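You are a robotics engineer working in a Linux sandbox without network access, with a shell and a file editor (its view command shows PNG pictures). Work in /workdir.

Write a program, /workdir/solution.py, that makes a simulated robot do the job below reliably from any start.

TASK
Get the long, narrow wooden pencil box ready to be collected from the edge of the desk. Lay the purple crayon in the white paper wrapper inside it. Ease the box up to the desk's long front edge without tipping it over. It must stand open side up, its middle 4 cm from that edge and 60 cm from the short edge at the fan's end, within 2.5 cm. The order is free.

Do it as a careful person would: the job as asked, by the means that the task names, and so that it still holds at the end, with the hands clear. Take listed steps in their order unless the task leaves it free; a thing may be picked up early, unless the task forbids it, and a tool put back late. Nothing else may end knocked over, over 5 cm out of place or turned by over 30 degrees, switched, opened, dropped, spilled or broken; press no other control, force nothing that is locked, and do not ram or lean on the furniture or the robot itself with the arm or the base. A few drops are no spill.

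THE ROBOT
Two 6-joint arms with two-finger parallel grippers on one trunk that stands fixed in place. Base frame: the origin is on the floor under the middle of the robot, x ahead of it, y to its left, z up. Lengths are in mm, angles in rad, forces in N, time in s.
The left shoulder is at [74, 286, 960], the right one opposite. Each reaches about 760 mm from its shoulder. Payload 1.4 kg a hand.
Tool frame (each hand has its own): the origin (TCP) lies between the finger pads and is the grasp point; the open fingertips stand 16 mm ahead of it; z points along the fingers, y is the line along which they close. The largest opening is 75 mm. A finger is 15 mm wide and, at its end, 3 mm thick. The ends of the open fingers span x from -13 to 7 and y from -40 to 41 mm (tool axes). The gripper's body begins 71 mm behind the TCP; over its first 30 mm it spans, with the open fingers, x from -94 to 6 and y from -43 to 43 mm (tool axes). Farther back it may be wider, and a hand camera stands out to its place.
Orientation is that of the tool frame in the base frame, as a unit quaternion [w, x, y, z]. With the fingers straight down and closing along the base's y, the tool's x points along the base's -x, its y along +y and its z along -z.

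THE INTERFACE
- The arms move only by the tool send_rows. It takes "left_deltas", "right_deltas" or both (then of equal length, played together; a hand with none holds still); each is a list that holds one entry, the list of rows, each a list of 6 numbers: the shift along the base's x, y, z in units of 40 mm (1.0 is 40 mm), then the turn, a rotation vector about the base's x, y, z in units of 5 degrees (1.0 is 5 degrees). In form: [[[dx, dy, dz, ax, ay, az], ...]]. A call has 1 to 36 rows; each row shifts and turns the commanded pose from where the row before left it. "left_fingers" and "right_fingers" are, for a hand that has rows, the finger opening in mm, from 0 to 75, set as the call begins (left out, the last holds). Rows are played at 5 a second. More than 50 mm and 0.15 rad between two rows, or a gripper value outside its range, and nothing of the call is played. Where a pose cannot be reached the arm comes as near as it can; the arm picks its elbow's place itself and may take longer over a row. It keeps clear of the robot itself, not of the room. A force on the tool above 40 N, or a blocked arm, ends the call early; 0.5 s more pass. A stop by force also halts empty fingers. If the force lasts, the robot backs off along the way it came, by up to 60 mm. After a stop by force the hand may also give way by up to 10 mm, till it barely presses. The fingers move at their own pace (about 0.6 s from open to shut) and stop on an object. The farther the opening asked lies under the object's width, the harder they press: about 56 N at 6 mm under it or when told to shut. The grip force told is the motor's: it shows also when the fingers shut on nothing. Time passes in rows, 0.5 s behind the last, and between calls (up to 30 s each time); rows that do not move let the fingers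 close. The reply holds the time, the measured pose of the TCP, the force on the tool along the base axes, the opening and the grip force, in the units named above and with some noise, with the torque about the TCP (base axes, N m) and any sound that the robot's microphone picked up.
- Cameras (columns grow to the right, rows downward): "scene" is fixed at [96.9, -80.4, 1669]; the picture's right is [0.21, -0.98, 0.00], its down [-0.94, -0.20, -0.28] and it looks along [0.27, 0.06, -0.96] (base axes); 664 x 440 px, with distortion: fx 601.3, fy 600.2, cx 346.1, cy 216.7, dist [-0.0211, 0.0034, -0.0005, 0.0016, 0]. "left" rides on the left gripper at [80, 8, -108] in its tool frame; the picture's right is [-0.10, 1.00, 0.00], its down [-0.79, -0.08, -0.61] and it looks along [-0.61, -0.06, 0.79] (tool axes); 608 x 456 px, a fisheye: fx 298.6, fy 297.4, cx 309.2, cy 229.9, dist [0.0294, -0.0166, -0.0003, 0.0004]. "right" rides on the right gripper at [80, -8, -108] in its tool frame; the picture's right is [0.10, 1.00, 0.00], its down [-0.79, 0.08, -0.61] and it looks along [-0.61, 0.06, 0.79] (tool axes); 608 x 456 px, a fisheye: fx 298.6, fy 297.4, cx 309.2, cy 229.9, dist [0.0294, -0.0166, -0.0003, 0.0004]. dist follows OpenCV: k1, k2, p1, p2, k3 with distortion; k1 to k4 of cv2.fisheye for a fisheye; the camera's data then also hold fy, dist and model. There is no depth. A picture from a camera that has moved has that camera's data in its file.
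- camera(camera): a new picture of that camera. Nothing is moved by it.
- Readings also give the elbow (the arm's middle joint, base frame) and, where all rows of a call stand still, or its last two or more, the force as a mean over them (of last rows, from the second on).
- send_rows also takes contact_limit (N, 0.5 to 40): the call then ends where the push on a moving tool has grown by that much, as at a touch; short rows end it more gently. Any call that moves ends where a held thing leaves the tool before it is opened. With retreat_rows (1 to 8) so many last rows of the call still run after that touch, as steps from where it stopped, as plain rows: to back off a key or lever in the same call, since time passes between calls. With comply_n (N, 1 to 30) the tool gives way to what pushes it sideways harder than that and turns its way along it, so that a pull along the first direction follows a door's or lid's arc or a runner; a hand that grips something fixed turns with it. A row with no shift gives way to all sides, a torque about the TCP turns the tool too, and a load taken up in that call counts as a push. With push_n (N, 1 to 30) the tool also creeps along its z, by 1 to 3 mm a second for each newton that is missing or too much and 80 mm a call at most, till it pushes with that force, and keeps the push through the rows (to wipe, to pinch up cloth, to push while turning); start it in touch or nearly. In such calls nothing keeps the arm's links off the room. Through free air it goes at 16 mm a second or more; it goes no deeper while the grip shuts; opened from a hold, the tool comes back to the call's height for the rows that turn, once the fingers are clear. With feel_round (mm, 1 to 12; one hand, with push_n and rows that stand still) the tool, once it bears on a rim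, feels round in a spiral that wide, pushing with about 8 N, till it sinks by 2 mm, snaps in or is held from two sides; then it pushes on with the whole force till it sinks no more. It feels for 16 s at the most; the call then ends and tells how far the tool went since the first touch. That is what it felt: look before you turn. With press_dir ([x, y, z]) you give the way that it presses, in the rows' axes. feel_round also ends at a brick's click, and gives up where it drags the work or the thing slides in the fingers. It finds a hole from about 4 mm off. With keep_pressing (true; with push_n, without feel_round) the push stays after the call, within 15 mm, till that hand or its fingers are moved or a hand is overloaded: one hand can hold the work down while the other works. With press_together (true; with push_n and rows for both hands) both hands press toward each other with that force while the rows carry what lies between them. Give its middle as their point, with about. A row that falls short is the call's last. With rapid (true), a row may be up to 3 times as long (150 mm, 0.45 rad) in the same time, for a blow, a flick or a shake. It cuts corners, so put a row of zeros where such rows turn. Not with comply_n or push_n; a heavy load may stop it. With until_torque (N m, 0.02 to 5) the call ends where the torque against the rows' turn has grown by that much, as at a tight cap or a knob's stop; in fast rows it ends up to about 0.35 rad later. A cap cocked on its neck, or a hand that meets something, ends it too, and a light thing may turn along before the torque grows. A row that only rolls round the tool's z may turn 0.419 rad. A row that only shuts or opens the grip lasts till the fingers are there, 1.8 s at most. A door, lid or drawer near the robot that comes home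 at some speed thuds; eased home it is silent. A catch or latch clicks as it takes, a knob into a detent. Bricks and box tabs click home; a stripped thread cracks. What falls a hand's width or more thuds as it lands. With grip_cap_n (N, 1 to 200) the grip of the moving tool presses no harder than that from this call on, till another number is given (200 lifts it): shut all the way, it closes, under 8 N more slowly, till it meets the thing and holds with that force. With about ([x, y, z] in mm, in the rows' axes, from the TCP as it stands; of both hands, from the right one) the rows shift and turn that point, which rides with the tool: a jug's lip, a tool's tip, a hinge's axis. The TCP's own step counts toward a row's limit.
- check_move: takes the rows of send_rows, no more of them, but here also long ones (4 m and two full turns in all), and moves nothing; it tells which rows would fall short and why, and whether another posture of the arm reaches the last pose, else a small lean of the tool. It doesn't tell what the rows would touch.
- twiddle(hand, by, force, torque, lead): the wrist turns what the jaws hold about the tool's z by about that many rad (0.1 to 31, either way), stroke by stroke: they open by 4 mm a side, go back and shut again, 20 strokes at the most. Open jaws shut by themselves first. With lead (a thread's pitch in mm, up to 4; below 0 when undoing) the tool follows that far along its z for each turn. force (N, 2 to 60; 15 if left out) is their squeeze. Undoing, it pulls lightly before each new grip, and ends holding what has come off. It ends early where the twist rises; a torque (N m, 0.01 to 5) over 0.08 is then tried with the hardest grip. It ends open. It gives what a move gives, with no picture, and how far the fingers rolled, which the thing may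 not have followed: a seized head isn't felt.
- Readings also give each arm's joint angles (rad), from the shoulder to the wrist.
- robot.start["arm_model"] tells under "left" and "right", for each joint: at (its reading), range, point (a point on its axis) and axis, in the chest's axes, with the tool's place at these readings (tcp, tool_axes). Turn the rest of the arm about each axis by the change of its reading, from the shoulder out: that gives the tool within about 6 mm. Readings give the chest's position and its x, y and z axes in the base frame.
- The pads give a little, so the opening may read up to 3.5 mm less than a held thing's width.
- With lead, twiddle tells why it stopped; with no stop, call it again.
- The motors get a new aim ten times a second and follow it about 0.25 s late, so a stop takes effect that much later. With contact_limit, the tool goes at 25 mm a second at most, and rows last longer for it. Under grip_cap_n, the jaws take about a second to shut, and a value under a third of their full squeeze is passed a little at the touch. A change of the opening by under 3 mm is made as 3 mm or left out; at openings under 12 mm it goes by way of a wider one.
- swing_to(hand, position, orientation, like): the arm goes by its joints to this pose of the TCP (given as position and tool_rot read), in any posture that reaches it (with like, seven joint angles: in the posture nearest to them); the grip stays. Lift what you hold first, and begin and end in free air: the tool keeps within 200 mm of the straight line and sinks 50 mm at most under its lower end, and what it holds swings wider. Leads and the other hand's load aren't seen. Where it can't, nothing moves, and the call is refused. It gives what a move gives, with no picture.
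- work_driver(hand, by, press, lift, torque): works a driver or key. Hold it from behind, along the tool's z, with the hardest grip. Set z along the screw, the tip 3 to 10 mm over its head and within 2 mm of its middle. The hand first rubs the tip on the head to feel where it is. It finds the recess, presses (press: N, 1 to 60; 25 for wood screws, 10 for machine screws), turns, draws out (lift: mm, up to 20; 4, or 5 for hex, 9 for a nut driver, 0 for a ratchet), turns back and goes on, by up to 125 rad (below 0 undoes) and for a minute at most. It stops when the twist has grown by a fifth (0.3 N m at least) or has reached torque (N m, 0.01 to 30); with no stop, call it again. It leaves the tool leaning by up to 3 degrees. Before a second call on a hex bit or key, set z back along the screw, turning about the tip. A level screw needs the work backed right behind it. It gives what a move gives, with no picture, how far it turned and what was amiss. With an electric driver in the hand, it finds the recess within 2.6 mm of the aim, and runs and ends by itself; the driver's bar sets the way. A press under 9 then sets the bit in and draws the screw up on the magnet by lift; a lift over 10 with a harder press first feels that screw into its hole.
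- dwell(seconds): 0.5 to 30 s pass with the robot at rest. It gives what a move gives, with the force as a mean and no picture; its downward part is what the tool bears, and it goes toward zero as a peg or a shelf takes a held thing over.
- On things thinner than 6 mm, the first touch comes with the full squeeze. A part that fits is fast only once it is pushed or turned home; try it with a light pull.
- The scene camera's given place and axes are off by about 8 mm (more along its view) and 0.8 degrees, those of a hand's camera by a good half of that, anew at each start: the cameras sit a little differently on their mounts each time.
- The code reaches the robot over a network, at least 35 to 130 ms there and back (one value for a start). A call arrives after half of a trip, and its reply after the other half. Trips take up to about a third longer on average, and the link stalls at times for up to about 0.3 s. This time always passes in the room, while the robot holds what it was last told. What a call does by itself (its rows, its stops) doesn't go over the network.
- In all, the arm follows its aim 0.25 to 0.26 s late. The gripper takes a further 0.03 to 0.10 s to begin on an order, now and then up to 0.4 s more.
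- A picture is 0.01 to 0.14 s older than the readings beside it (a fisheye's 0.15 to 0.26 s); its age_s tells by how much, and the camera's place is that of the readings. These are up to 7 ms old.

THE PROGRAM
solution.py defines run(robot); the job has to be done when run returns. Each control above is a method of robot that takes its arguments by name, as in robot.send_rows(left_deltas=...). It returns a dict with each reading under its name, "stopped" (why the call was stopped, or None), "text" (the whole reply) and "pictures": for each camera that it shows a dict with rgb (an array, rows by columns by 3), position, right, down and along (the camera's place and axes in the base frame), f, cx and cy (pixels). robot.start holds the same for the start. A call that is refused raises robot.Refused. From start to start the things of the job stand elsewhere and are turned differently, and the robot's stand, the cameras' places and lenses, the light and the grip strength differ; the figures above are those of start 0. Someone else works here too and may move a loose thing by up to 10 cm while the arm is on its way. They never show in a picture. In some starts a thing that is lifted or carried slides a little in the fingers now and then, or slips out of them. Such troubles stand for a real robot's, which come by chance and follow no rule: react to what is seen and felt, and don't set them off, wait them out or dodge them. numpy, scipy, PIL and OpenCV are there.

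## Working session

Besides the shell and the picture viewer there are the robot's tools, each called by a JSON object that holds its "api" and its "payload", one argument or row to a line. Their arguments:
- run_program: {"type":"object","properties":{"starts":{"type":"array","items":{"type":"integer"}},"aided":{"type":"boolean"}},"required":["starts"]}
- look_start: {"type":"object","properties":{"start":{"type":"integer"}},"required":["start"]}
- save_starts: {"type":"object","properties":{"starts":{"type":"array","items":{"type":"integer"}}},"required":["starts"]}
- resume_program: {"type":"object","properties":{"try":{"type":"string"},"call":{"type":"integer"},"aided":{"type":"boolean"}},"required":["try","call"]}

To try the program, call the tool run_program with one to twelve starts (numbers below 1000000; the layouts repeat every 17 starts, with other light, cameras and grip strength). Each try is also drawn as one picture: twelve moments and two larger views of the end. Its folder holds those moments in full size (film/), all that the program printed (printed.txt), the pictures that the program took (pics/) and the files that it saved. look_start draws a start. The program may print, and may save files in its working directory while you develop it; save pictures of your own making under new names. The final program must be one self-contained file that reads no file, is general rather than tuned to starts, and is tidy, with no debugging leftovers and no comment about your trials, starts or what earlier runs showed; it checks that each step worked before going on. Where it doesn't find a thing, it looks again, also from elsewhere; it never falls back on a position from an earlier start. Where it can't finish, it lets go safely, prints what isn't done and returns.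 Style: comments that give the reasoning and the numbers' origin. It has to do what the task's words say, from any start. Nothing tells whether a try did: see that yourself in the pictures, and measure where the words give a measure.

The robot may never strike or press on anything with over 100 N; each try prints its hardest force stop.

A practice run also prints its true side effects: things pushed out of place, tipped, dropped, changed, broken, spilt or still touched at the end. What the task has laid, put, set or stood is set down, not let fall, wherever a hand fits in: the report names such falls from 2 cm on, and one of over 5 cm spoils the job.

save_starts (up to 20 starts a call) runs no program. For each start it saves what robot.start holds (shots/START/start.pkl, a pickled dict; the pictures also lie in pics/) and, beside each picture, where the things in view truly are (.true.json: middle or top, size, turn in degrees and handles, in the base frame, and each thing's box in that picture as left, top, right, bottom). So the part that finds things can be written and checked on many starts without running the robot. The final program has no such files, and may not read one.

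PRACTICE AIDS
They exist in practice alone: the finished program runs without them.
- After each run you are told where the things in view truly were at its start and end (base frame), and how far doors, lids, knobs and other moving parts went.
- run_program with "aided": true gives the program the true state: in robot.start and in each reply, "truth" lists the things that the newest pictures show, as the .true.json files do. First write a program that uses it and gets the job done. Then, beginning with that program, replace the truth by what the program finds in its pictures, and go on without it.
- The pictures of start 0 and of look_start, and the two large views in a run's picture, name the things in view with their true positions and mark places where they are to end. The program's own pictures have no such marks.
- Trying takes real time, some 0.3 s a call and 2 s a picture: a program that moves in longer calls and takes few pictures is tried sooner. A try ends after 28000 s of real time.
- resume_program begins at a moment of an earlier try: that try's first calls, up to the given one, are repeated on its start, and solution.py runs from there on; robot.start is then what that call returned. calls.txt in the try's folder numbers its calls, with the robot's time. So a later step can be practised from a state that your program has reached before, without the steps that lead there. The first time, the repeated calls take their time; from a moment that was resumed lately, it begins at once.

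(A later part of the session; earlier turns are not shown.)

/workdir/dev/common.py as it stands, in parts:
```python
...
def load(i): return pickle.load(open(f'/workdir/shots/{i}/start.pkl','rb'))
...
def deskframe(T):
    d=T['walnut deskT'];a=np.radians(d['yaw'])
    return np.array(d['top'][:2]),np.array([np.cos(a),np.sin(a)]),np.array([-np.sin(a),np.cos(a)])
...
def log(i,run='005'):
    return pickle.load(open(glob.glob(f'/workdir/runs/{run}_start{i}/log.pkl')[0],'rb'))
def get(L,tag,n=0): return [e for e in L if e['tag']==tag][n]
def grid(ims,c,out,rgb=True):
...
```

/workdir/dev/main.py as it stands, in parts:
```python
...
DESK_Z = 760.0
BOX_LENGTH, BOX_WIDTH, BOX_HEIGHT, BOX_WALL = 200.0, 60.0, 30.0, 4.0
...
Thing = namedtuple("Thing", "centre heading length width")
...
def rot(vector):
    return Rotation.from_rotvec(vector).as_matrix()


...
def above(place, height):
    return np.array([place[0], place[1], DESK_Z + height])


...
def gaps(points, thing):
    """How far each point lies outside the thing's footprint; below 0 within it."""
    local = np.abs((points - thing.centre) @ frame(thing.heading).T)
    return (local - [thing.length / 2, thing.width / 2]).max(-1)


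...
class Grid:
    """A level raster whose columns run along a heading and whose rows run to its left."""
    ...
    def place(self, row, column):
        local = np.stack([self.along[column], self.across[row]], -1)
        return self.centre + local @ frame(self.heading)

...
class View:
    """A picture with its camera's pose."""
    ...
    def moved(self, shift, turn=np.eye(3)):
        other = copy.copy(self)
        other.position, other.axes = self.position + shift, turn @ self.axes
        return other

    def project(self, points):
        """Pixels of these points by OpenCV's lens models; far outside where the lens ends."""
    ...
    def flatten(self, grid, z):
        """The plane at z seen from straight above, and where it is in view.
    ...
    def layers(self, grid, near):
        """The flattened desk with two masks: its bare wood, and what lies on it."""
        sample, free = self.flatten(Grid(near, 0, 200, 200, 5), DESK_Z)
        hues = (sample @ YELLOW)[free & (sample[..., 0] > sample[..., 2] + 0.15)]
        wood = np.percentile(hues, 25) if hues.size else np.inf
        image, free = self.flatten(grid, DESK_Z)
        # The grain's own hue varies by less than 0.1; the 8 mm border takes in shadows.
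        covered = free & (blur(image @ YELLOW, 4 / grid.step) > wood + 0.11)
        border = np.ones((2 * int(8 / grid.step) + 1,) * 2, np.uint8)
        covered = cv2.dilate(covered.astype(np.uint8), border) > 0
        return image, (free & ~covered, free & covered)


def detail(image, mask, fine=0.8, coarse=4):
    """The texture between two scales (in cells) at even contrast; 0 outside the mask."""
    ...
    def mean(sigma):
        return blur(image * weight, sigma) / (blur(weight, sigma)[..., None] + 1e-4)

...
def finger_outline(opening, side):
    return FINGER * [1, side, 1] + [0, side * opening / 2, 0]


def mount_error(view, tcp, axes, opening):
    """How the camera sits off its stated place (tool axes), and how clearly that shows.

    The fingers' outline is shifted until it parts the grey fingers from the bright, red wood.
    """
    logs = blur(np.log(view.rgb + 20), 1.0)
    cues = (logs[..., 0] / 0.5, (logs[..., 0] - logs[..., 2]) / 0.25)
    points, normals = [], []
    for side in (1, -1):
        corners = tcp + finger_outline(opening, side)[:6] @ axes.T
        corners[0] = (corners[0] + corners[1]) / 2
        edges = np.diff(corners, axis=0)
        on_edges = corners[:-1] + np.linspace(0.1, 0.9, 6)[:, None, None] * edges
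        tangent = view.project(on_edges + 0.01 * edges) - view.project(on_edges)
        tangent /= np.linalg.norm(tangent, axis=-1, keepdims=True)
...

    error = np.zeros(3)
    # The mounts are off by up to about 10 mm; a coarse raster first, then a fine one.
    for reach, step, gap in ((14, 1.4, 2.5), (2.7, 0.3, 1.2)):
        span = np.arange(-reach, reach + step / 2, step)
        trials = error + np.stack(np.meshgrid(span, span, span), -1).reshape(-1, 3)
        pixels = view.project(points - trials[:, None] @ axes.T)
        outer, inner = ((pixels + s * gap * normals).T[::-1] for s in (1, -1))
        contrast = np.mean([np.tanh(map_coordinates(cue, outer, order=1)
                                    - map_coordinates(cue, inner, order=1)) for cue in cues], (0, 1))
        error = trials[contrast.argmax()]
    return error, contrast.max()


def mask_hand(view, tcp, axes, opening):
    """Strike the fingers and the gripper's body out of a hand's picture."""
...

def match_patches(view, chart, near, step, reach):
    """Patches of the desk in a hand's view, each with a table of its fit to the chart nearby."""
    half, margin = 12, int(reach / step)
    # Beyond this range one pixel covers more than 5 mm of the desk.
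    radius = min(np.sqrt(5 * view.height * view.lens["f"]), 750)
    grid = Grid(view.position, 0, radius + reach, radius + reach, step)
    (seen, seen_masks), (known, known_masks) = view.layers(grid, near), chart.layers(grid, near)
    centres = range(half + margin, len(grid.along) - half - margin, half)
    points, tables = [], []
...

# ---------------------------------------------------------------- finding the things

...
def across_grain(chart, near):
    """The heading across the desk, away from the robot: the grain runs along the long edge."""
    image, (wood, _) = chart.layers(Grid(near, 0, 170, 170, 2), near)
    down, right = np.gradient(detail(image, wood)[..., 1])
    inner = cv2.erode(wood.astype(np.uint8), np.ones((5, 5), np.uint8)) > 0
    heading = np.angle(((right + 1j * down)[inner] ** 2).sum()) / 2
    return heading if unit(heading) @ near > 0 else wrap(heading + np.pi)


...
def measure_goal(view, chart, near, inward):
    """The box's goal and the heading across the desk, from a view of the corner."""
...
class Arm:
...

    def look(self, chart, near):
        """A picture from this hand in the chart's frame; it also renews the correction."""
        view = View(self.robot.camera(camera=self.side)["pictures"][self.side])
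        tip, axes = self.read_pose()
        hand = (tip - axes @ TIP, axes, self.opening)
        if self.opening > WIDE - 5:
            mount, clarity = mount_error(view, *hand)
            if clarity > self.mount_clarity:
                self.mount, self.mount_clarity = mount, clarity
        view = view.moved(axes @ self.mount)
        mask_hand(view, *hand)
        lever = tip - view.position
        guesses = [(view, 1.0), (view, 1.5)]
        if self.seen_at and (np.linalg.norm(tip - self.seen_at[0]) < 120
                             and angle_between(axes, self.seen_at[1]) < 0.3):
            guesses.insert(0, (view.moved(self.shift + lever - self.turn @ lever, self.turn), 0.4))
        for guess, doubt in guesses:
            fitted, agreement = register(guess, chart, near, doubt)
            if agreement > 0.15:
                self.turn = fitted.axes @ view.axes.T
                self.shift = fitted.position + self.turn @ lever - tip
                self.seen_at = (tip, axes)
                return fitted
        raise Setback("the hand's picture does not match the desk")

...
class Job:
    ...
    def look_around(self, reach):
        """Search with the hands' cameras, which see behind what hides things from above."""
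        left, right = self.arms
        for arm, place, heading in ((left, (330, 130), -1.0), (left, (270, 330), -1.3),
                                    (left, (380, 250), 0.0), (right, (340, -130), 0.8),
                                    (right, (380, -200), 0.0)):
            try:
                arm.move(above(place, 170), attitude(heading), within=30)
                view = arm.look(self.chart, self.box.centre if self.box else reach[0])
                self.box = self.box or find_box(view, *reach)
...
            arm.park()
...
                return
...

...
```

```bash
                self.crayon = self.crayon or find_crayon(view, *reach)
            except Setback as setback:
                print("While searching:", setback)
            arm.park()
            if self.box and self.crayon:
                return
        raise Setback("the " + ("crayon" if self.box else "box") + " is nowhere to be seen")

    def survey(self):
        """Measure the goal with the right hand's camera; the scene camera misses the corner."""
        arm, near = self.arms[1], self.box.centre
        inward = across_grain(self.chart, near)
        # From 330 mm up, a view takes in both the box and the corner.  The first ones stand
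        # well back; once the corner is known, views from over the edge measure it better.
        rough_views = [near + offset @ frame(inward) for offset in
                       ([-320, -250], [-380, -350], [-260, -400], [-380, -150])]
        close_views = [[-110, -170], [-110, -110], [-140, -230], [-170, -150], [-170, -200]]
        rough, goals = None, []
        while rough_views and close_views:
            eye = rough_views.pop(0) if rough is None else rough + close_views.pop(0) @ frame(inward)
            try:
                self.aim_camera(arm, eye, attitude(inward, np.radians(10)))
                goal, inward = measure_goal(arm.look(self.chart, near), self.chart, near, inward)
            except Setback as setback:
                print("While measuring:", setback)
                continue
            if rough is None:
                rough, rough_views = goal, [eye]
                continue
            goals.append(goal)
            middle = np.median(goals, 0)
            agreeing = [goal for goal in goals if np.linalg.norm(goal - middle) < 8]
            if len(agreeing) >= 3 or (len(agreeing) == 2 and not close_views):
                self.goal, self.inward = np.mean(agreeing, 0), inward
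                return
        raise Setback("the desk's edges could not be measured")

    @staticmethod
    def aim_camera(arm, eye, axes):
        """Bring a camera 330 mm over a place, or as near to it as the arm comfortably gets."""
        eyes = np.linspace(eye, arm.shoulder, 30)
        tips = np.array([above(place, 330) for place in eyes]) + axes @ (TIP - CAMERA)
        room = arm.chain.room(tips - arm.shift, np.tile(arm.turn.T @ axes, (len(tips), 1, 1)))
        arm.move(tips[np.argmax(room > 0.08)], axes, within=30)

    # ---- planning

    def offsets(self, thing, other, opening, alongs, sideways):
        """(cost, offset) of the spots where the fingers fit round a thing, best first."""
        spots = []
        for offset in (np.array([a, s], float) for a in alongs for s in sideways):
            room = finger_room(thing, offset, opening, other) if other else np.inf
            failures = sum(np.linalg.norm(spot_on(thing, offset) - place) < 12
                           for place in self.blocked)
            if room > 0:
                spots.append((np.abs(offset) @ [0.003, 0.025] + 0.06 * max(10 - room, 0)
                              + failures, offset))
        return sorted(spots, key=lambda spot: spot[0])

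    def crayon_offsets(self):
        # 28 mm along keeps the pads on the wrapper; 7 mm aside leaves a pad 4 mm from it.
        return self.offsets(self.crayon, self.box, CRAYON_OPENING,
                            (0, -14, 14, -28, 28), (0, -4, 4, -7, 7))

    def plan_crayon(self, arms):
        """An arm, its stances for taking and for laying the crayon, and where to lay it."""
        place, plans = spot_on(self.crayon, self.crayon_offsets()[0][1]), []
        for arm in arms:
            take = arm.strain(place, stance_tools(self.crayon)) + LEANING
            # The box has 50 mm to spare at either end; 20 are kept for a grip off the middle.
            for along in (0, -18, 18):
                offset = np.array([along, 0])
                lay = arm.strain(spot_on(self.box, offset), stance_tools(self.box)) + LEANING
                cost = take[:, None] + lay + 0.004 * abs(along)
                # The crayon stays level only if the pitch is the same for both.
                cost[STANCES[:, None, 1] != STANCES[:, 1]] = np.inf
                plans += [(cost[i, j], arm, STANCES[i], STANCES[j], offset)
                          for i, j in np.argwhere(np.isfinite(cost))]
        refused = set()
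        for _, arm, take, lay, offset in sorted(plans, key=lambda plan: plan[0]):
            stops = [(place, stance_tools(self.crayon, take)),
                     (spot_on(self.box, offset), stance_tools(self.box, lay))]
            for spot, axes in stops:
                key = (arm.side, *spot, *axes.ravel())
                if key in refused or not arm.can_follow([(above(spot, h), axes) for h in (HOVER, 0)]):
                    refused.add(key)
                    break
            else:
                return arm, take, lay, offset
        raise Setback("no arm reaches both the crayon and the box")

    def plan_slide(self, arms, target, crayon):
        """An arm, its stance and its spot on the box that serve from here to the target."""
        plans = []
        for price, offset in self.offsets(self.box, crayon, WIDE, (0, -35, 35, -70, 70), (0,)):
            for arm in arms:
                cost = price + LEANING + sum(arm.strain(spot_on(box, offset), stance_tools(box))
                                             for box in (self.box, target))
                plans += [(cost[i], arm, STANCES[i], offset) for i in np.flatnonzero(cost < np.inf)]
        for _, arm, stance, offset in sorted(plans, key=lambda plan: plan[0])[:20]:
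            path = [(above(spot_on(box, offset), height), stance_tools(box, stance)) for box, height
                    in ((self.box, HOVER), (self.box, 0), (target, 0), (target, HOVER))]
            if arm.can_follow(path):
                return arm, stance, offset
        raise Setback("no arm reaches both the box and its goal")

    # ---- handling

    def line_up(self, arm, find, thing, offset, stance, height, within):
        """Steer the fingertips over a spot of a thing by sight; gives the thing as last seen."""
        for _ in range(6):
            arm.move(above(spot_on(thing, offset), height), stance_tools(thing, stance),
                     within=within, stride=15)
            view = arm.look(self.chart, self.box.centre)
            seen = find(view, thing.centre, 30)
            if not seen or np.linalg.norm(seen.centre - thing.centre) > 25:
                raise Setback("a thing is no longer where it was")
            thing = follow(thing, seen)
            tip, axes = arm.pose()
            along, aside = frame(thing.heading) @ (tip[:2] - spot_on(thing, offset))
            # Only the miss across the thing is critical.
            if (abs(aside) < within and abs(along) < 8 and abs(arm.height() - height) < 8
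                    and angle_between(axes, stance_tools(thing, stance)) < 0.06):
                return thing
        raise Setback("the hand does not come to rest over the thing")

    def see_box(self, view, centre, radius):
        return find_box(view, centre, radius, self.box.heading)

    def lay_crayon(self):
        arm, take, lay, berth = self.plan_crayon(self.arms)
        crayon, offset = self.crayon, self.crayon_offsets()[0][1]
        arm.move(above(spot_on(crayon, offset), HOVER), stance_tools(crayon, take), within=25)
        # This first close look also tells whether either thing was moved meanwhile.
        view = arm.look(self.chart, self.box.centre)
        seen = find_crayon(view, crayon.centre, 45)
        if not seen:
            raise Setback("the crayon is no longer where it was")
        arm.set_fingers(CRAYON_OPENING)
        crayon = self.line_up(arm, find_crayon, follow(crayon, seen), offset, take, SKIM, 3.0)

        place, axes = spot_on(crayon, offset), stance_tools(crayon, take)
        # Resting higher than this, a finger stands on the crayon or on a neighbour.
        if arm.lower(place, axes, -6) > 6.5:
            self.blocked.append(spot_on(self.crayon, offset))
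            raise Setback("the fingers came down on something beside the crayon")
        arm.shift[2] -= arm.height() + 0.5
        arm.grip(CRAYON_WIDTH, CRAYON_GRIP)
        arm.move(above(place, SKIM), axes, within=4, stride=10)

        try:
            # Halfway, the height is checked again, since the arm's error changes as it goes.
            axes_over_box = stance_tools(self.box, lay)
            arm.move(above((place + spot_on(self.box, berth)) / 2, SKIM), axes_over_box,
                     within=6, stride=15)
            box = self.see_box(arm.look(self.chart, self.box.centre), self.box.centre, 130)
            box = follow(self.box, box or self.box)
            box = self.line_up(arm, self.see_box, box, berth, lay, SKIM, 4.0)
            if arm.lower(spot_on(box, berth), stance_tools(box, lay), BOX_WALL - 4) > BOX_WALL + 10:
                raise Setback("the crayon came down on the box's rim")
        except Setback:
            if arm.holding:
                # The place it came from is known to be free.
                arm.move(above(arm.pose()[0], SKIM), arm.pose()[1], stride=10)
                arm.move(above(place, SKIM), axes, stride=15)
            raise
        arm.holding = False
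        arm.let_go()

    def slide_box(self, target, crayon=None):
        """Hold the box by its long sides and slide it over the desk, past a crayon if given."""
        target = follow(self.box, target)
        arm, stance, offset = self.plan_slide(self.arms, target, crayon)
        arm.move(above(spot_on(self.box, offset), HOVER), stance_tools(self.box, stance), within=25)
        seen = self.see_box(arm.look(self.chart, self.box.centre), self.box.centre, 45)
        if not seen:
            raise Setback("the box is no longer where it was")
        box = self.line_up(arm, self.see_box, follow(self.box, seen), offset, stance, SKIM, 2.5)

        # 10 mm up, the tips clear cloth and paper and still hold most of the wall.
        if arm.lower(spot_on(box, offset), stance_tools(box, stance), 10) > 18:
            self.blocked.append(spot_on(self.box, offset))
            raise Setback("the fingers came down on something beside the box")
        arm.grip(BOX_WIDTH, BOX_GRIP)
        # Along the grain the scene camera knows the box's place better than a close view does.
        slip = self.box.centre - box.centre
        slip *= np.linalg.norm(slip) < 20
        tip, _ = arm.pose()
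        arm.move(above(spot_on(target, offset) - slip, tip[2] - DESK_Z),
                 stance_tools(target, stance), within=4, stride=6)
        arm.let_go()

    def make_room(self):
        """Slide the box off a crayon that lies too close to it, but not past its goal line."""
        ahead = unit(self.inward)
        moves = [self.box._replace(centre=self.box.centre + 30 * unit(self.inward + angle))
                 for angle in np.arange(8) * np.pi / 4]
        moves = [box for box in moves if (box.centre - self.goal) @ ahead > -CLOSE_ENOUGH]
        self.slide_box(max(moves, key=lambda box: gaps(outline(self.crayon), box).mean()),
                       self.crayon)

    def undone(self):
        """What the last look at the desk leaves to be done."""
        left = []
        if not (self.box and self.crayon and lies_in(self.crayon, self.box)):
            left.append("the crayon is not in the box")
        if not self.box or self.goal is None or (
                np.linalg.norm(self.box.centre - self.goal) > CLOSE_ENOUGH):
            left.append("the box is not at its place by the edge")
        return left

    def next_step(self):
        # The crayon goes first: it may lie in the box's way, and the box is safer inland.
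        if self.goal is None:
            self.survey()
        elif lies_in(self.crayon, self.box):
            self.slide_box(self.box._replace(centre=self.goal, heading=self.inward + np.pi / 2))
        elif self.crayon_offsets():
            self.lay_crayon()
        else:
            self.make_room()


def run(robot):
    job = Job(robot)
    # Three steps do the job; the rest are for setbacks.  Each is judged by the next look.
    for steps_left in range(12, -1, -1):
        try:
            job.take_stock()
            if not job.undone() or not steps_left:
                break
            job.next_step()
        except (Setback, robot.Refused) as setback:
            print("Setback:", setback)
    undone = job.undone()
    print("Not done: " + "; ".join(undone) + "." if undone else
          "Done: the crayon lies in the box, and the box stands at its place by the edge.")
E
cat > wrap.py <<'E'
import time,pickle,numpy as np
exec(compile(open('/workdir/dev/main.py').read(),'main.py','exec'))
_F=open('trace.txt','w');_T={};_L=[];_t0=time.process_time()
def tr(*a): print('%5.1f'%(time.process_time()-_t0),*a,file=_F,flush=True)
def r1(x): return np.round(np.asarray(x,float),1).tolist()
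def _upd(r):
    _T.update({t['name']+('T' if 'top' in t else ''):t for t in r.get('truth',[]) or []})
_search=search
def search(view,h,score,size,c,rad,hs,step):
    b=_search(view,h,score,size,c,rad,hs,step)
    if step in(0.7,0.5):
        n='pencil box' if step==0.7 else 'crayon';t=_T.get(n)
        tr('   find',n,'%.2f'%b[0],r1(b[1]),r1(np.degrees(b[2])),'' if not t else 'vs truth %s %.1f'%(r1(b[1]-t['centre'][:2]),np.degrees(wrap(b[2]-np.radians(t['yaw']),np.pi))))
    return b
_register=register
def register(v,c,n,d):
    w,a=_register(v,c,n,d);tr('   reg doubt',d,'agree %.2f'%a,r1(w.position-v.position),r1(np.degrees(Rotation.from_matrix(w.axes@v.axes.T).as_rotvec())));return w,a
_mount=mount_error
def mount_error(*a):
    m,c=_mount(*a);tr('   mount',r1(m),'%.2f'%c);return m,c
_mg=measure_goal
def measure_goal(v,c,n,i):
    g,i2=_mg(v,c,n,i);s=''
    if 'walnut deskT' in _T:
        d=_T['walnut deskT'];Fm=frame(np.radians(d['yaw']));s='err uv %s cam %s'%(r1(Fm@(g-n+_B[0]-d['top'][:2])+[360,340]),r1(Fm@(v.position[:2]-d['top'][:2])))
    tr('  GOAL',r1(g),r1(np.degrees(i2)),r1(np.degrees(i)),s);return g,i2
_B=[None]
def _wrapm(cls,name,fmt):
    f=getattr(cls,name)
    def g(self,*a,**k):
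        try: r=f(self,*a,**k)
        except Exception as e:
            if name in('next_step','take_stock'): tr('EXC',repr(e))
            raise
        s=fmt(self,r,*a,**k)
        if s: tr(s)
        return r
    setattr(cls,name,g)
_rows=Arm.rows
def rows(self,poses,stride): self.aim=poses[-1];return _rows(self,poses,stride)
Arm.rows=rows
def fs(s,r,rows,fingers=None,**k):
    tip,ax=s.pose();m=any(any(x) for x in rows)
    e='aim %s %s err %s %s'%(r1(s.aim[0]-[0,0,760]),r1(np.degrees(angles_of(s.aim[1]))),r1(tip-s.aim[0]),r1(np.degrees(Rotation.from_matrix(ax@s.aim[1].T).as_rotvec()))) if m else 'fingers'
    return ' %s t%.0f n%d %s F%s o%.1f %s'%(s.side[0],s.reading['time'],len(rows),e,r1(s.reading[s.side+'_force']),s.opening,(r or '')[:60])
_wrapm(Arm,'send',fs)
_wrapm(Arm,'look',lambda s,r,*a:'  look shift %s turn %s h %.1f'%(r1(s.shift),r1(np.degrees(Rotation.from_matrix(s.turn).as_rotvec())),s.height()))
_wrapm(Arm,'can_follow',lambda s,r,*a:'' if r else '  cannot follow '+s.side)
def fstock(s,r):
    if 'pencil box' in _T: _B[0]=np.array(_T['pencil box']['centre'][:2])
    return 'STOCK lift %s %s boxerr %s'%(s.lift,s.undone(),None if s.goal is None else r1(frame(s.inward)@(s.box.centre-s.goal)))
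_wrapm(Job,'take_stock',fstock)
_wrapm(Job,'next_step',lambda s,r:'')
_wrapm(Job,'plan_crayon',lambda s,r,*a:'PLAN crayon %s %s %s %s'%(r[0].side,r1(np.degrees(r[1])),r1(np.degrees(r[2])),r[3]))
_wrapm(Job,'plan_slide',lambda s,r,*a:'PLAN slide %s %s %s'%(r[0].side,r1(np.degrees(r[1])),r[2]))
class _R:
    def __init__(s,r): s.r=r;s.start=r.start;s.Refused=r.Refused;s.last=r.start;_upd(r.start)
    def check_move(s,**k): return s.r.check_move(**k)
    def send_rows(s,**k): s.last=s.r.send_rows(**k);_upd(s.last);return s.last
    def camera(s,camera):
        r=s.r.camera(camera=camera);_upd(r);tr('  pic',len(_L),camera)
        _L.append(dict(cam=camera,pic=r['pictures'][camera],truth=dict(_T),read={k:v for k,v in s.last.items() if k not in('pictures','truth')}));return r
_run=run
def run(robot):
    try: _run(_R(robot))
    finally: pickle.dump(_L,open('log.pkl','wb'))
E
cat > t1.py <<'E'
from common import *
import main as M,warnings
from main import *
from multiprocessing import Pool
cv2.setNumThreads(1)
C=pickle.load(open('charts.pkl','rb'));_,D=pickle.load(open('fing.pkl','rb'))
def job(i):
    L=log(i);ch=View(get(L,'clear')['pic']);ch.position=C[i].position;ch.axes=C[i].axes;s=''
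    near=C[i].box;inw=across_grain(ch,near)
    for tag,n in(('survey',1),('crayon880',0),('crayon820',0),('box830',0),('box880',0),('box825',0)):
        e=get(L,tag,n);h=e['cam'];r=e['read'];tcp=np.array(r[h+'_position']);q=r[h+'_tool_rot'];R=Rotation.from_quat([*q[1:],q[0]]).as_matrix();o=r[h+'_opening']
        v=View(e['pic']);s+=f'\n {tag}'
        if o>70: m,c=mount_error(v,tcp,R,o);s+=f' mount {np.round(m-D[i,h][:3],1)} {c:.2f}'
        v=v.moved(R@D[i,h][:3]);mask_hand(v,tcp,R,o);w,a=register(v,ch,near,1.);dR=w.axes@v.axes.T
        s+=f' agree {a:.2f} {np.round(w.position+dR@(tcp-v.position)-tcp)} {np.round(np.degrees(Rotation.from_matrix(dR).as_rotvec()),1)}'
        if tag=='survey':
            c,U,V=deskframe(e['truth'])
            try: g,i2=measure_goal(w,ch,near,inw);s+=f' GOAL {np.round([(g-c)@U+360,(g-c)@V+340],1)} {np.degrees(inw):.1f} {np.degrees(i2):.1f}'
            except Setback as x: s+=str(x)
    return f'== {i}'+s
if __name__=='__main__':
    with Pool(2) as P: print('\n'.join(P.map(job,range(12))))
E
export OMP_NUM_THREADS=1 OPENBLAS_NUM_THREADS=1; time python3 t1.py
```

```text
== 0
 survey mount [0.1 0.8 1.6] 0.63 agree 0.32 [ 2. -5.  5.] [-0.5 -0.4 -3.4] GOAL [-0.3  3.6] 42.3 44.2
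 crayon880 mount [ 0.3 -0.9  2.9] 0.37 agree 0.41 [ 7. 17. -0.] [3.  5.7 1.5]
 crayon820 agree 0.38 [ 5. 20. -0.] [2.8 5.3 1.4]
 box830 agree 0.36 [ -8.  19. -12.] [ 3.5  6.7 -0.2]
 box880 mount [-0.1  1.1  2.4] 0.53 agree 0.29 [ 0. -3.  1.] [ 0.9 -1.1 -3.6]
 box825 mount [-0.1  0.5  2.6] 0.53 agree 0.25 [-2. -2.  1.] [ 1.  -1.2 -3.4]
== 1
 survey mount [-0.7  1.2  1.9] 0.64 agree 0.33 [  1.  -4. -16.] [ 1.4 -2.2 -0.8] GOAL [1.4 8.6] 42.7 44.6
 crayon880 mount [0.4 0.1 1. ] 0.69 agree 0.47 [ 3. 10.  1.] [ 2.3  2.  -1.8]
 crayon820 agree 0.33 [ 1. 12.  2.] [ 2.4  2.  -1.7]
 box830 agree 0.43 [-0. 11.  1.] [ 2.   2.6 -2.4]
 box880 mount [-0.7  1.5  0.4] 0.59 agree 0.39 [ 0. -3. -1.] [-0.8  0.  -0.1]
 box825 mount [-1.   1.5  1.3] 0.61 agree 0.34 [-4. -1. -2.] [-0.8 -0.1  0.2]
== 2
 survey mount [-0.6 -0.4  2.8] 0.68 agree 0.40 [  5. -17.  -8.] [-3.   3.9  4.5]the front edge does not show
 crayon880 mount [ 1.2 -0.7 -0.7] 0.48 agree 0.38 [1. 3. 2.] [ 0.6  0.1 -0.8]
 crayon820 agree 0.30 [0. 6. 2.] [ 0.7  0.  -0.7]
 box830 agree 0.33 [ 5.  3. -1.] [ 1.5  0.7 -0.8]
 box880 mount [-0.6  0.1  2.4] 0.71 agree 0.28 [ -0. -14.  -7.] [-5.3  1.3  3.9]
 box825 mount [-0.3  0.1  1.9] 0.70 agree 0.28 [  3. -12.  -6.] [-5.5  1.1  3.6]
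== 3
 survey mount [0.3 0.6 0.9] 0.67 agree 0.33 [ 8. -2. -1.] [-1.4 -0.1 -1.5] GOAL [2.6 3.5] 42.5 45.0
 crayon880 mount [ 0.3 -0.7  2. ] 0.62 agree 0.42 [ 1.  0. -1.] [ 0.9 -0.8 -1.9]
 crayon820 agree 0.39 [-1.  2.  1.] [ 0.9 -0.5 -1.8]
 box830 agree 0.40 [ 1.  3. -1.] [ 1.6  0.2 -1.8]
 box880 mount [-0.5  0.8  1.1] 0.60 agree 0.36 [ 3. -5.  0.] [-1.  -0.6 -1.6]
 box825 mount [-0.5  1.1  1.1] 0.60 agree 0.31 [ 2. -4.  1.] [-0.6 -0.5 -1.8]
== 4
 survey mount [-0.3  0.6  1.8] 0.51 agree 0.32 [-4.  5. -9.] [-0.2 -1.6  1. ] GOAL [2.5 5.3] 43.2 44.8
 crayon880 mount [-0.8  1.6 13.3] 0.23 agree 0.45 [-2.  3.  1.] [ 2.8  0.6 -0. ]
 crayon820 agree 0.42 [-2.  3.  2.] [ 2.7  0.7 -0. ]
 box830 agree 0.35 [1. 8. 2.] [ 4.1  0.4 -0.4]
 box880 mount [-0.3  0.6  0.7] 0.48 agree 0.28 [ 2. -2. -3.] [-2.3 -1.1  1.8]
 box825 mount [ 0.8  1.1 -3.4] 0.44 agree 0.24 [ 5. -6. -3.] [-2.1 -0.8  1.7]
== 5
 survey mount [0.1 0.7 1.9] 0.68 agree 0.23 [ 8. -2. 14.] [ 0.3 -1.7 -0.9] GOAL [  1.5 -13.7] 42.2 44.1
 crayon880 mount [ 0.8 -0.8  2. ] 0.50 agree 0.19 [-1. 13. -4.] [0.1 3.9 3.5]
 crayon820 agree 0.18 [ 2.  9. -3.] [2.  4.5 4. ]
 box830 agree 0.35 [ 0. 13. -3.] [1.6 4.2 2.7]
 box880 mount [0.1 0.4 0.8] 0.72 agree 0.38 [1. 8. 2.] [ 1.6 -1.6 -1.4]
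 box825 mount [0.6 0.7 0.9] 0.64 agree 0.29 [0. 7. 0.] [ 1.7 -1.3 -1.4]
== 6
 survey mount [-7.9 -3.3 14.2] 0.71 agree 0.26 [13.  2. -5.] [-1.2  0.8 -3.4] GOAL [ 1.2 -9.3] 41.8 44.0
 crayon880 mount [ 0.4  0.4 -0.6] 0.57 agree 0.28 [-0.  1. -0.] [ 1.5 -0.  -2.9]
 crayon820 agree 0.21 [ 12. -14.   1.] [ 0.8 -1.  -3.6]
 box830 agree 0.36 [ 7.  2. -1.] [ 0.9 -0.9 -2.6]
 box880 mount [-9.  -3.3 14.5] 0.49 agree 0.19 [  1.  -1. -13.] [ 0.1  0.1 -3.4]
 box825 mount [-8.4 -3.3 15.2] 0.55 agree 0.15 [ -4.   3. -12.] [-0.4 -1.  -3.3]
== 7
 survey mount [0.4 0.  0.6] 0.74 agree 0.29 [ 9. -1.  8.] [ 0.2 -1.8 -0.3] GOAL [  2.5 -11.3] 41.9 44.2
 crayon880 mount [0.4 0.3 2.6] 0.64 agree 0.36 [ 1.  2. -1.] [-0.2  1.6 -2.3]
 crayon820 agree 0.22 [ 1.  1. -2.] [-0.3  1.9 -2.5]
 box830 agree 0.46 [ 4.  7. -4.] [ 1.1  1.8 -2.7]
 box880 mount [-0.7  0.2  1.1] 0.80 agree 0.29 [-1. -0. -1.] [ 2.7 -0.4 -0.4]
 box825 mount [-0.7  0.5  1.4] 0.77 agree 0.22 [-0.  1. -1.] [ 1.9 -0.2 -0.3]
== 8
 survey mount [0.4 0.9 1.2] 0.66 agree 0.22 [ -2.   1. -15.] [-0.5 -1.1  3.1] GOAL [2.2 9.9] 42.4 45.6
 crayon880 mount [-0.6 -1.2  1.8] 0.60 agree 0.36 [-2.  5.  3.] [ 0.4  3.3 -0.2]
 crayon820 agree 0.39 [-3.  6.  3.] [ 0.5  3.2 -0.3]
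 box830 agree 0.32 [ 7. 15. -7.] [ 2.1  3.6 -0.3]
 box880 mount [-0.7  1.4  2.5] 0.60 agree 0.14 [  4. -19.  -2.] [-1.8 -4.4  3.7]
 box825 mount [-0.5  1.1  1.8] 0.53 agree 0.12 [  2. -10.  -5.] [-2.9 -5.5  3.2]
== 9
 survey mount [0.4 1.6 2.5] 0.76 agree 0.20 [ 2. -3.  2.] [-0.3  8.  -4.7] GOAL [-1.3  5.6] 41.7 44.2
 crayon880 mount [-0.5 -0.5  0.9] 0.75 agree 0.29 [ 2. -4. -4.] [ 0.  -1.3 -2.6]
 crayon820 agree 0.31 [ 3. -6. -3.] [ 0.4 -0.9 -2.9]
 box830 agree 0.33 [ 2. -5. -6.] [ 1.1 -1.9 -2.1]
 box880 mount [0.4 1.6 1.3] 0.63 agree 0.26 [  2. -25.  -7.] [-5.2  4.9 -5.1]
 box825 mount [0.1 1.9 1.7] 0.72 agree 0.22 [ -1. -36.  -4.] [-3.7  0.9 -4.6]
== 10
 survey mount [-7.3 -2.8 14.3] 0.64 agree 0.28 [13. -1.  3.] [-1.4  3.4 -1.2] GOAL [  1.2 -17.9] 39.7 44.1
 crayon880 mount [1.8 1.2 0.2] 0.57 agree 0.38 [3. 8. 3.] [2.4 0.5 1.4]
 crayon820 agree 0.34 [ 2.  8. -0.] [3.2 0.2 1.3]
 box830 agree 0.32 [4. 9. 3.] [1.7 0.6 1.1]
 box880 mount [ 1.1  0.5 -0.9] 0.43 agree 0.24 [  3.  -5. -12.] [-2.2  0.4 -1.3]
 box825 mount [-9.  -3.1 14.4] 0.48 agree 0.21 [  3. -13.   1.] [-3.6  1.7 -0.7]
== 11
 survey mount [0.2 1.2 1.8] 0.71 agree 0.34 [13. -7. -3.] [ 0.5  2.2 -0.4] GOAL [-0.8  2.1] 41.2 43.4
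 crayon880 mount [-0.4 -1.3  0.4] 0.58 agree 0.40 [10. 16.  2.] [ 4.7  2.3 -0.4]
 crayon820 agree 0.28 [11. 14.  2.] [ 5.   2.2 -0.4]
 box830 agree 0.37 [ 2. 14.  0.] [ 4.1  4.1 -1.1]
 box880 mount [0.2 1.  1. ] 0.57 agree 0.34 [  1. -10.  -1.] [-1.2  0.3 -1.2]
 box825 mount [0.2 1.2 0.7] 0.59 agree 0.28 [  3. -11.  -1.] [-1.2  0.5 -1.2]
real	1m25.442s
user	2m42.597s
sys	0m4.650s
```

```bash
cd /workdir/dev; cat > m.py <<'E'
from common import *
from main import *
_,D=pickle.load(open('fing.pkl','rb'))
ims=[]
for i,tag,n in((6,'survey',1),(10,'survey',1),(4,'crayon880',0),(6,'box880',0)):
    e=get(log(i),tag,n);h=e['cam'];r=e['read'];tcp=np.array(r[h+'_position']);q=r[h+'_tool_rot'];R=Rotation.from_quat([*q[1:],q[0]]).as_matrix();o=r[h+'_opening']
    v=View(e['pic']);m,c=mount_error(v,tcp,R,o);print(i,m.round(1),D[i,h][:3].round(1))
    im=cv2.resize((255*(v.rgb/255)**0.6).astype(np.uint8),None,fx=2,fy=2,interpolation=cv2.INTER_CUBIC)
    for err,col in((m,(0,255,0)),(D[i,h][:3],(255,0,255))):
        for s in(1,-1):
            o_=finger_outline(o,s);P=np.vstack([np.linspace(a,b,6) for a,b in zip(o_[:-1],o_[1:])])
            for p in v.moved(R@err).project(tcp+P@R.T): cv2.circle(im,tuple(np.round(2*p+.5).astype(int)),1,col,-1)
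    ims.append(im[300:800,160:1060])
grid(ims,2,'m1.png')
E
python3 m.py
```

```text
6 [-3.1 -1.4  8.7] [ 4.8  1.9 -5.5]
10 [-1.7  0.   4.5] [ 5.6  2.8 -9.8]
4 [-0.8 -0.8  8.6] [-0.  -2.4 -4.7]
6 [-4.2 -1.4  9. ] [ 4.8  1.9 -5.5]
```

View /workdir/dev/m1.png

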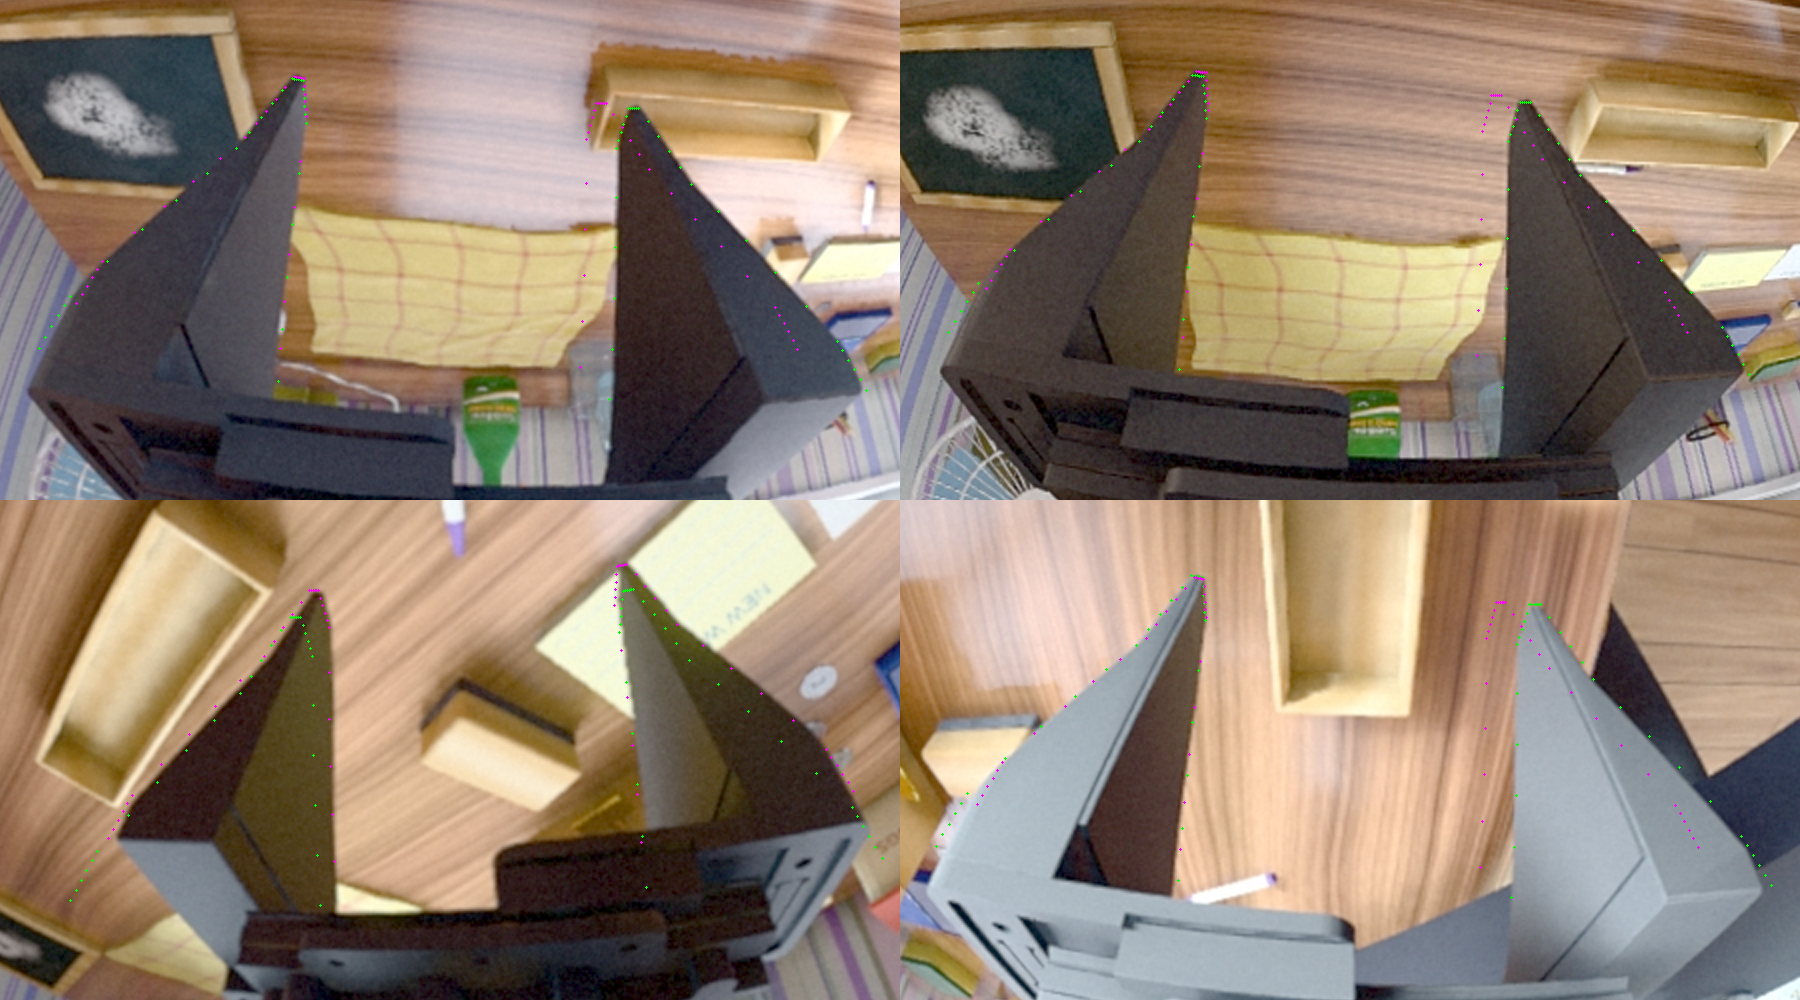

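```bash
cd /workdir/dev; python3 - <<'E'
s=open('main.py').read()
old=s[s.index("        contrast = np.mean([np.tanh(map_coordinates(cue"):s.index("        error = trials[contrast.argmax()]")]
s=s.replace(old,"""        steps = [map_coordinates(cue, outer, order=1) - map_coordinates(cue, inner, order=1)
                 for cue in cues]
        contrast = np.tanh(np.max(steps, 0)).mean(0)
""")
s=s.replace("The fingers' outline is shifted until it parts the grey fingers from the bright, red wood.","The fingers' outline is shifted until the wood outside it is brighter or redder all along.")
s=s.replace("(logs[..., 0] - logs[..., 2]) / 0.25)","(logs[..., 0] - logs[..., 2]) / 0.35)")
a=s.index("def match_patches");b=s.index("# ---------------------------------------------------------------- finding the things")
s=s[:a]+'''def match_patches(view, chart, box, step, reach):
    """Points of the chart, each with a table of how well its patch fits the view around it."""
    half, margin = 12, int(reach / step)
    # Beyond this range one pixel covers more than 5 mm of the desk.
    radius = min(np.sqrt(5 * view.height * view.lens["f"]), 750)
    grid = Grid(view.position, 0, radius + reach, radius + reach, step)
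    wood, covered = chart.layers(grid, box.centre)
    seen_wood, seen_covered = view.layers(grid, box.centre)
    from_box = gaps(grid.points(0)[..., :2], box)
    # Each layer is matched at its own height; cloth and paper lie about 4 mm above the wood.
    layers = [(0, wood & (from_box > 15), seen_wood)]
    if view.height > 280:
        # A far view shows too little of the grain to fix the place along it.
        layers.append((4, covered & (from_box > 25), seen_covered))
        if RIM: layers.append((BOX_HEIGHT, np.abs(from_box + BOX_WALL / 2) < RIM, seen_wood | seen_covered))
    centres = range(half + margin, len(grid.along) - half - margin, half)
    points, tables = [], []
    for height, known_mask, seen_mask in layers:
        known = detail(chart.flatten(grid, DESK_Z + height)[0], known_mask)
        seen = detail(view.flatten(grid, DESK_Z + height)[0], seen_mask)
        pairs = ((seen, known), ((seen ** 2).sum(2), known_mask.astype(np.float32)),
                 (seen_mask.astype(np.float32), (known ** 2).sum(2)))
        for row, column in ((r, c) for r in centres for c in centres):
            patch, window = (np.s_[row - n:row + n + 1, column - n:column + n + 1]
                             for n in (half, half + margin))
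            point = above(grid.place(row, column), height)
            share = min(seen_mask[patch].mean(), known_mask[patch].mean())
            if share < 0.25 or np.linalg.norm(point - view.position) > radius:
                continue
            # Correlation over the cells that both have, lest it favour more overlap.
            both, first, second = (cv2.matchTemplate(a[window], b[patch], cv2.TM_CCORR)
                                   for a, b in pairs)
            fit = both / np.sqrt(np.maximum(first * second, (0.15 * known[patch].size) ** 2))
            fit = cv2.resize(fit, None, fx=3, fy=3, interpolation=cv2.INTER_CUBIC)
            points.append(point)
            tables.append(share * np.maximum(fit, 0) ** 2 * (RW if height > 10 else 1))
    return np.array(points), np.array(tables)
RIM=9;RW=1;PW=0.5

def register(view, chart, box, doubt):
    """Correct a hand camera's pose so that its view of the desk agrees with the chart.

    doubt scales the expected error, at 1 some 14 mm and 3 degrees on each axis.  Also gives the
    patches' mean fit.  Grain repeats itself, so a whole cloud of poses is bred towards the best.
    """
    spread = doubt * np.repeat([14, 0.055], 3)
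    drift, rng = np.zeros(6), np.random.default_rng(0)
    for step, reach, width, crowd in ((5, 120 * doubt, 1.3, 1500), (3, 36, 0.4, 400),
                                      (2, 24, 0.3, 400)):
        points, tables = match_patches(view, chart, box, step, reach)
        if len(points) < 6:
            continue
        middle = (tables.shape[1] - 1) / 2

        def fits(changes):
            # Where a camera changed like this sees each point, as drawn by the unchanged one.
            rays = (points - view.position - changes[:, None, :3]) @ rot(changes[:, 3:])
            drop = (points - view.position)[:, 2:]
            drawn = view.position + rays * drop / np.minimum(rays[..., 2:], -1)
            cells = (drawn - points) * 3 / step + middle
            which = np.broadcast_to(np.arange(len(points)), cells.shape[:2])
            return map_coordinates(tables, [which, cells[..., 1], cells[..., 0]], order=1).sum(1)

        cloud = rng.normal(size=(10 * crowd, 6)) * spread * width
        for generation in range(30):
            cost = PW * (((cloud + drift) / spread) ** 2).sum(1) - fits(cloud)
            best = cloud[np.argsort(cost)[:crowd // 8]]
            a, b, c = best[rng.integers(len(best), size=(3, crowd))]
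            noise = rng.normal(size=(crowd, 6)) * spread * width * 0.2 * 0.8 ** generation
            cloud = np.vstack([best, a + 0.6 * (b - c) + noise])
        agreement = fits(best[:1])[0] / len(points)
        view = view.moved(best[0, :3], rot(best[0, 3:]))
        drift += best[0]
    return view, agreement if len(points) >= 6 else 0.0


'''+s[b:]
s=s.replace('"""The flattened desk with two masks: its bare wood, and what lies on it."""','"""Two masks of the flattened desk: its bare wood, and what lies on it."""')
s=s.replace("return image, (free & ~covered, free & covered)","return free & ~covered, free & covered")
s=s.replace("""    image, (wood, _) = chart.layers(Grid(near, 0, 170, 170, 2), near)
    down, right = np.gradient(detail(image, wood)[..., 1])""","""    grid = Grid(near, 0, 170, 170, 2)
    wood, _ = chart.layers(grid, near)
    down, right = np.gradient(detail(chart.flatten(grid, DESK_Z)[0], wood)[..., 1])""")
s=s.replace("def look(self, chart, near):","def look(self, chart, box):").replace("register(guess, chart, near, doubt)","register(guess, chart, box, doubt)")
s=s.replace("arm.look(self.chart, self.box.centre if self.box else reach[0])","arm.look(self.chart, self.box or Thing(reach[0], 0, 0, 0))")
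s=s.replace("arm.look(self.chart, self.box.centre)","arm.look(self.chart, self.box)").replace("arm.look(self.chart, near)","arm.look(self.chart, self.box)")
open('main.py','w').write(s)
E
cat > t1.py <<'E'
from common import *
import main as M,warnings,os
from main import *
from multiprocessing import Pool
cv2.setNumThreads(1)
C=pickle.load(open('charts.pkl','rb'))
def setup(i):
    L=log(i);e=get(L,'clear');ch=View(e['pic']);ch.position=C[i].position;ch.axes=C[i].axes
    b=e['truth']['pencil box'];return L,ch,Thing(C[i].box,np.radians(b['yaw']),200,60)
def hand(e):
    h=e['cam'];r=e['read'];q=r[h+'_tool_rot'];return np.array(r[h+'_position']),Rotation.from_quat([*q[1:],q[0]]).as_matrix(),r[h+'_opening']
def mounts(i):
    out={};s=''
    for e in log(i):
        if e['tag'] in('survey','crayon880','box880','box825'):
            m,c=mount_error(View(e['pic']),*hand(e));s+=f" {e['cam'][0]}{np.round(m,1).tolist()}{c:.2f}"
            if c>out.get(e['cam'],(0,0))[1]: out[e['cam']]=(m,c)
    print(i,s);return out
def job(a):
    i,M.RIM,M.RW,M.PW=a
    L,ch,box=setup(i);inw=across_grain(ch,box.centre);out=[]
    for n in range(3):
        e=get(L,'survey',n);tcp,R,o=hand(e)
        v=View(e['pic']).moved(R@MT[i]['right'][0]);mask_hand(v,tcp,R,o);w,a=register(v,ch,box,1.)
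        c,U,V=deskframe(e['truth'])
        try: g,i2=measure_goal(w,ch,box.centre,inw);out.append([(g-c)@U+360,(g-c)@V+340,a])
        except Setback as x: out.append([np.nan,np.nan,a])
    return out
if __name__=='__main__':
    if not os.path.exists('mt.pkl'):
        with Pool(2) as P: pickle.dump(P.map(mounts,range(12)),open('mt.pkl','wb'))
    MT=pickle.load(open('mt.pkl','rb'));np.set_printoptions(linewidth=200,suppress=True)
    with Pool(2) as P:
      for o in eval(sys.argv[1]):
        r=np.array(P.map(job,[(i,*o) for i in range(12)]));print(o);print(r[...,1].T.round(0),np.nanmean(r[...,1],0).round(1),np.nanstd(r[...,1],0).round(1))
      print(r[...,0].T.round(0),r[...,2].T.round(2))
E
export OMP_NUM_THREADS=1 OPENBLAS_NUM_THREADS=1; time python3 t1.py "[(0,1,0.5),(9,1,0.5),(9,4,0.5)]"
```

```text
2  r[-0.5, -2.8, 2.7]0.62 r[0.0, -3.6, 1.4]0.83 r[0.0, -3.1, 2.2]0.71 l[4.5, -5.3, 5.3]0.86 r[0.3, -3.4, 0.5]0.85 r[0.8, -3.4, 0.0]0.86
3  r[2.3, -0.3, 0.1]0.55 r[2.2, -0.8, -1.1]0.77 r[2.5, -0.6, -1.1]0.66 l[-2.2, 6.7, -4.0]0.85 r[2.2, -0.6, -1.9]0.81 r[2.5, -0.3, -2.2]0.82
6  r[-3.9, -1.1, 10.8]0.65 r[-3.4, -1.4, 8.7]0.86 r[-3.4, -1.7, 8.2]0.81 l[2.3, 0.6, 6.9]0.80 r[-3.6, -1.4, 8.1]0.68 r[-2.8, -1.4, 8.1]0.76
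7  r[-5.3, 1.7, 6.7]0.81 r[-5.1, 2.0, 6.8]0.82 r[-5.3, 1.7, 6.4]0.80 l[-1.1, -2.8, 6.1]0.77 r[-5.6, 2.0, 6.4]0.90 r[-5.3, 2.2, 6.4]0.87
10  r[-2.2, -0.3, 4.3]0.65 r[-1.7, 0.0, 3.4]0.82 r[-2.0, 0.0, 3.9]0.74 l[6.2, 4.5, -4.5]0.81 r[-1.1, -0.3, 1.4]0.63 r[-2.0, 0.0, 2.3]0.73
11  r[2.6, -1.7, 2.9]0.58 r[2.8, -2.0, 1.7]0.81 r[3.1, -2.3, 1.0]0.70 l[-4.2, -3.9, 2.5]0.77 r[2.8, -2.2, 1.4]0.73 r[3.1, -2.0, 0.8]0.80
0  r[-0.5, 1.7, -1.3]0.67 r[-0.8, 1.4, -1.8]0.81 r[-0.8, 1.4, -1.5]0.75 l[4.2, 2.8, -4.8]0.83 r[-0.3, 1.4, -1.9]0.77 r[0.0, 1.4, -2.0]0.84
1  r[-2.8, 3.4, 5.0]0.82 r[-2.5, 3.6, 5.0]0.80 r[-2.5, 3.6, 4.4]0.82 l[-1.7, 0.6, 4.5]0.77 r[-2.5, 3.9, 3.9]0.76 r[-2.5, 3.9, 4.2]0.82
4  r[-1.1, -3.7, 1.6]0.60 r[-1.1, -3.9, 0.8]0.78 r[-1.4, -3.9, 1.9]0.65 l[0.0, -3.3, -4.0]0.83 r[-0.6, -3.9, -0.8]0.71 r[-0.8, -3.6, -1.2]0.79
5  r[3.1, 2.2, 2.2]0.76 r[3.4, 2.5, 1.9]0.82 r[3.1, 2.5, 1.1]0.71 l[-0.5, -2.8, 3.8]0.61 r[3.1, 2.0, 1.4]0.78 r[3.7, 2.2, 1.3]0.72
8  r[6.4, 5.9, -8.6]0.56 r[5.9, 6.2, -7.6]0.80 r[5.9, 6.4, -7.9]0.79 l[-3.6, 0.0, -2.6]0.82 r[5.6, 6.7, -7.8]0.75 r[5.6, 6.4, -8.4]0.70
9  r[7.0, -2.5, -4.4]0.64 r[6.7, -2.2, -3.1]0.82 r[6.5, -2.5, -3.2]0.78 l[5.6, -4.8, 4.5]0.81 r[6.7, -2.0, -3.6]0.78 r[6.7, -1.7, -3.6]0.81
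(0, 1, 0.5)
[[ -0. -13.  nan   1.  -2.   9.   6.  -0.  10.  nan -10.   6.]
 [  3.  -2.  nan   1.  -1.  -2.   6.  -8.  -3.   6.  -6.  -2.]
 [  3.   7.  -6.  -0.   4.  -6.   4.  -7.  nan  nan  -2.  -2.]] [ 0.7 -0.8 -0.5] [7.1 4.4 4.6]
(9, 1, 0.5)
[[ -0. -15.  nan   1.  -2.   9.   8.  -4.  10.   5. -16.   6.]
 [  3.  -2.  nan   5.  -1.  -4.   2.  -8.  -3.   4.  -8.  -2.]
 [  1.   7.  -0.  -0.  -2.  -4.   0.  -7.  nan  nan  -7.  -2.]] [ 0.2 -1.4 -1.5] [8.5 4.4 4. ]
(9, 4, 0.5)
[[ -0. -17.  nan  -0.   0.   1.   0.  -2.  20.   5. -16.   6.]
 [  1.  -4.  nan   1.  -1.  -5.  -2. -10.  20.   1.  -8.  -2.]
 [ -2.  -6.   2.  -2.   9.  -2.   0.  -6.  nan  nan  -9.  -2.]] [-0.3 -0.9 -1.7] [9.5 7.5 4.8]
[[-1. -1. nan  2.  1.  1.  2.  1.  3. -1.  2.  3.]
 [ 1. -0. nan  2.  2.  2.  1.  2.  4. -1.  2. -0.]
 [-1. -1.  2.  2.  1.  1.  2.  0. nan nan  1.  3.]] [[0.25 0.34 0.3  0.26 0.28 0.21 0.23 0.34 0.18 0.21 0.3  0.29]
 [0.33 0.36 0.44 0.35 0.39 0.27 0.31 0.33 0.22 0.25 0.33 0.41]
 [0.25 0.37 0.31 0.26 0.29 0.22 0.24 0.33 0.16 0.06 0.3  0.28]]
real	4m18.096s
user	8m2.711s
sys	0m17.985s
```

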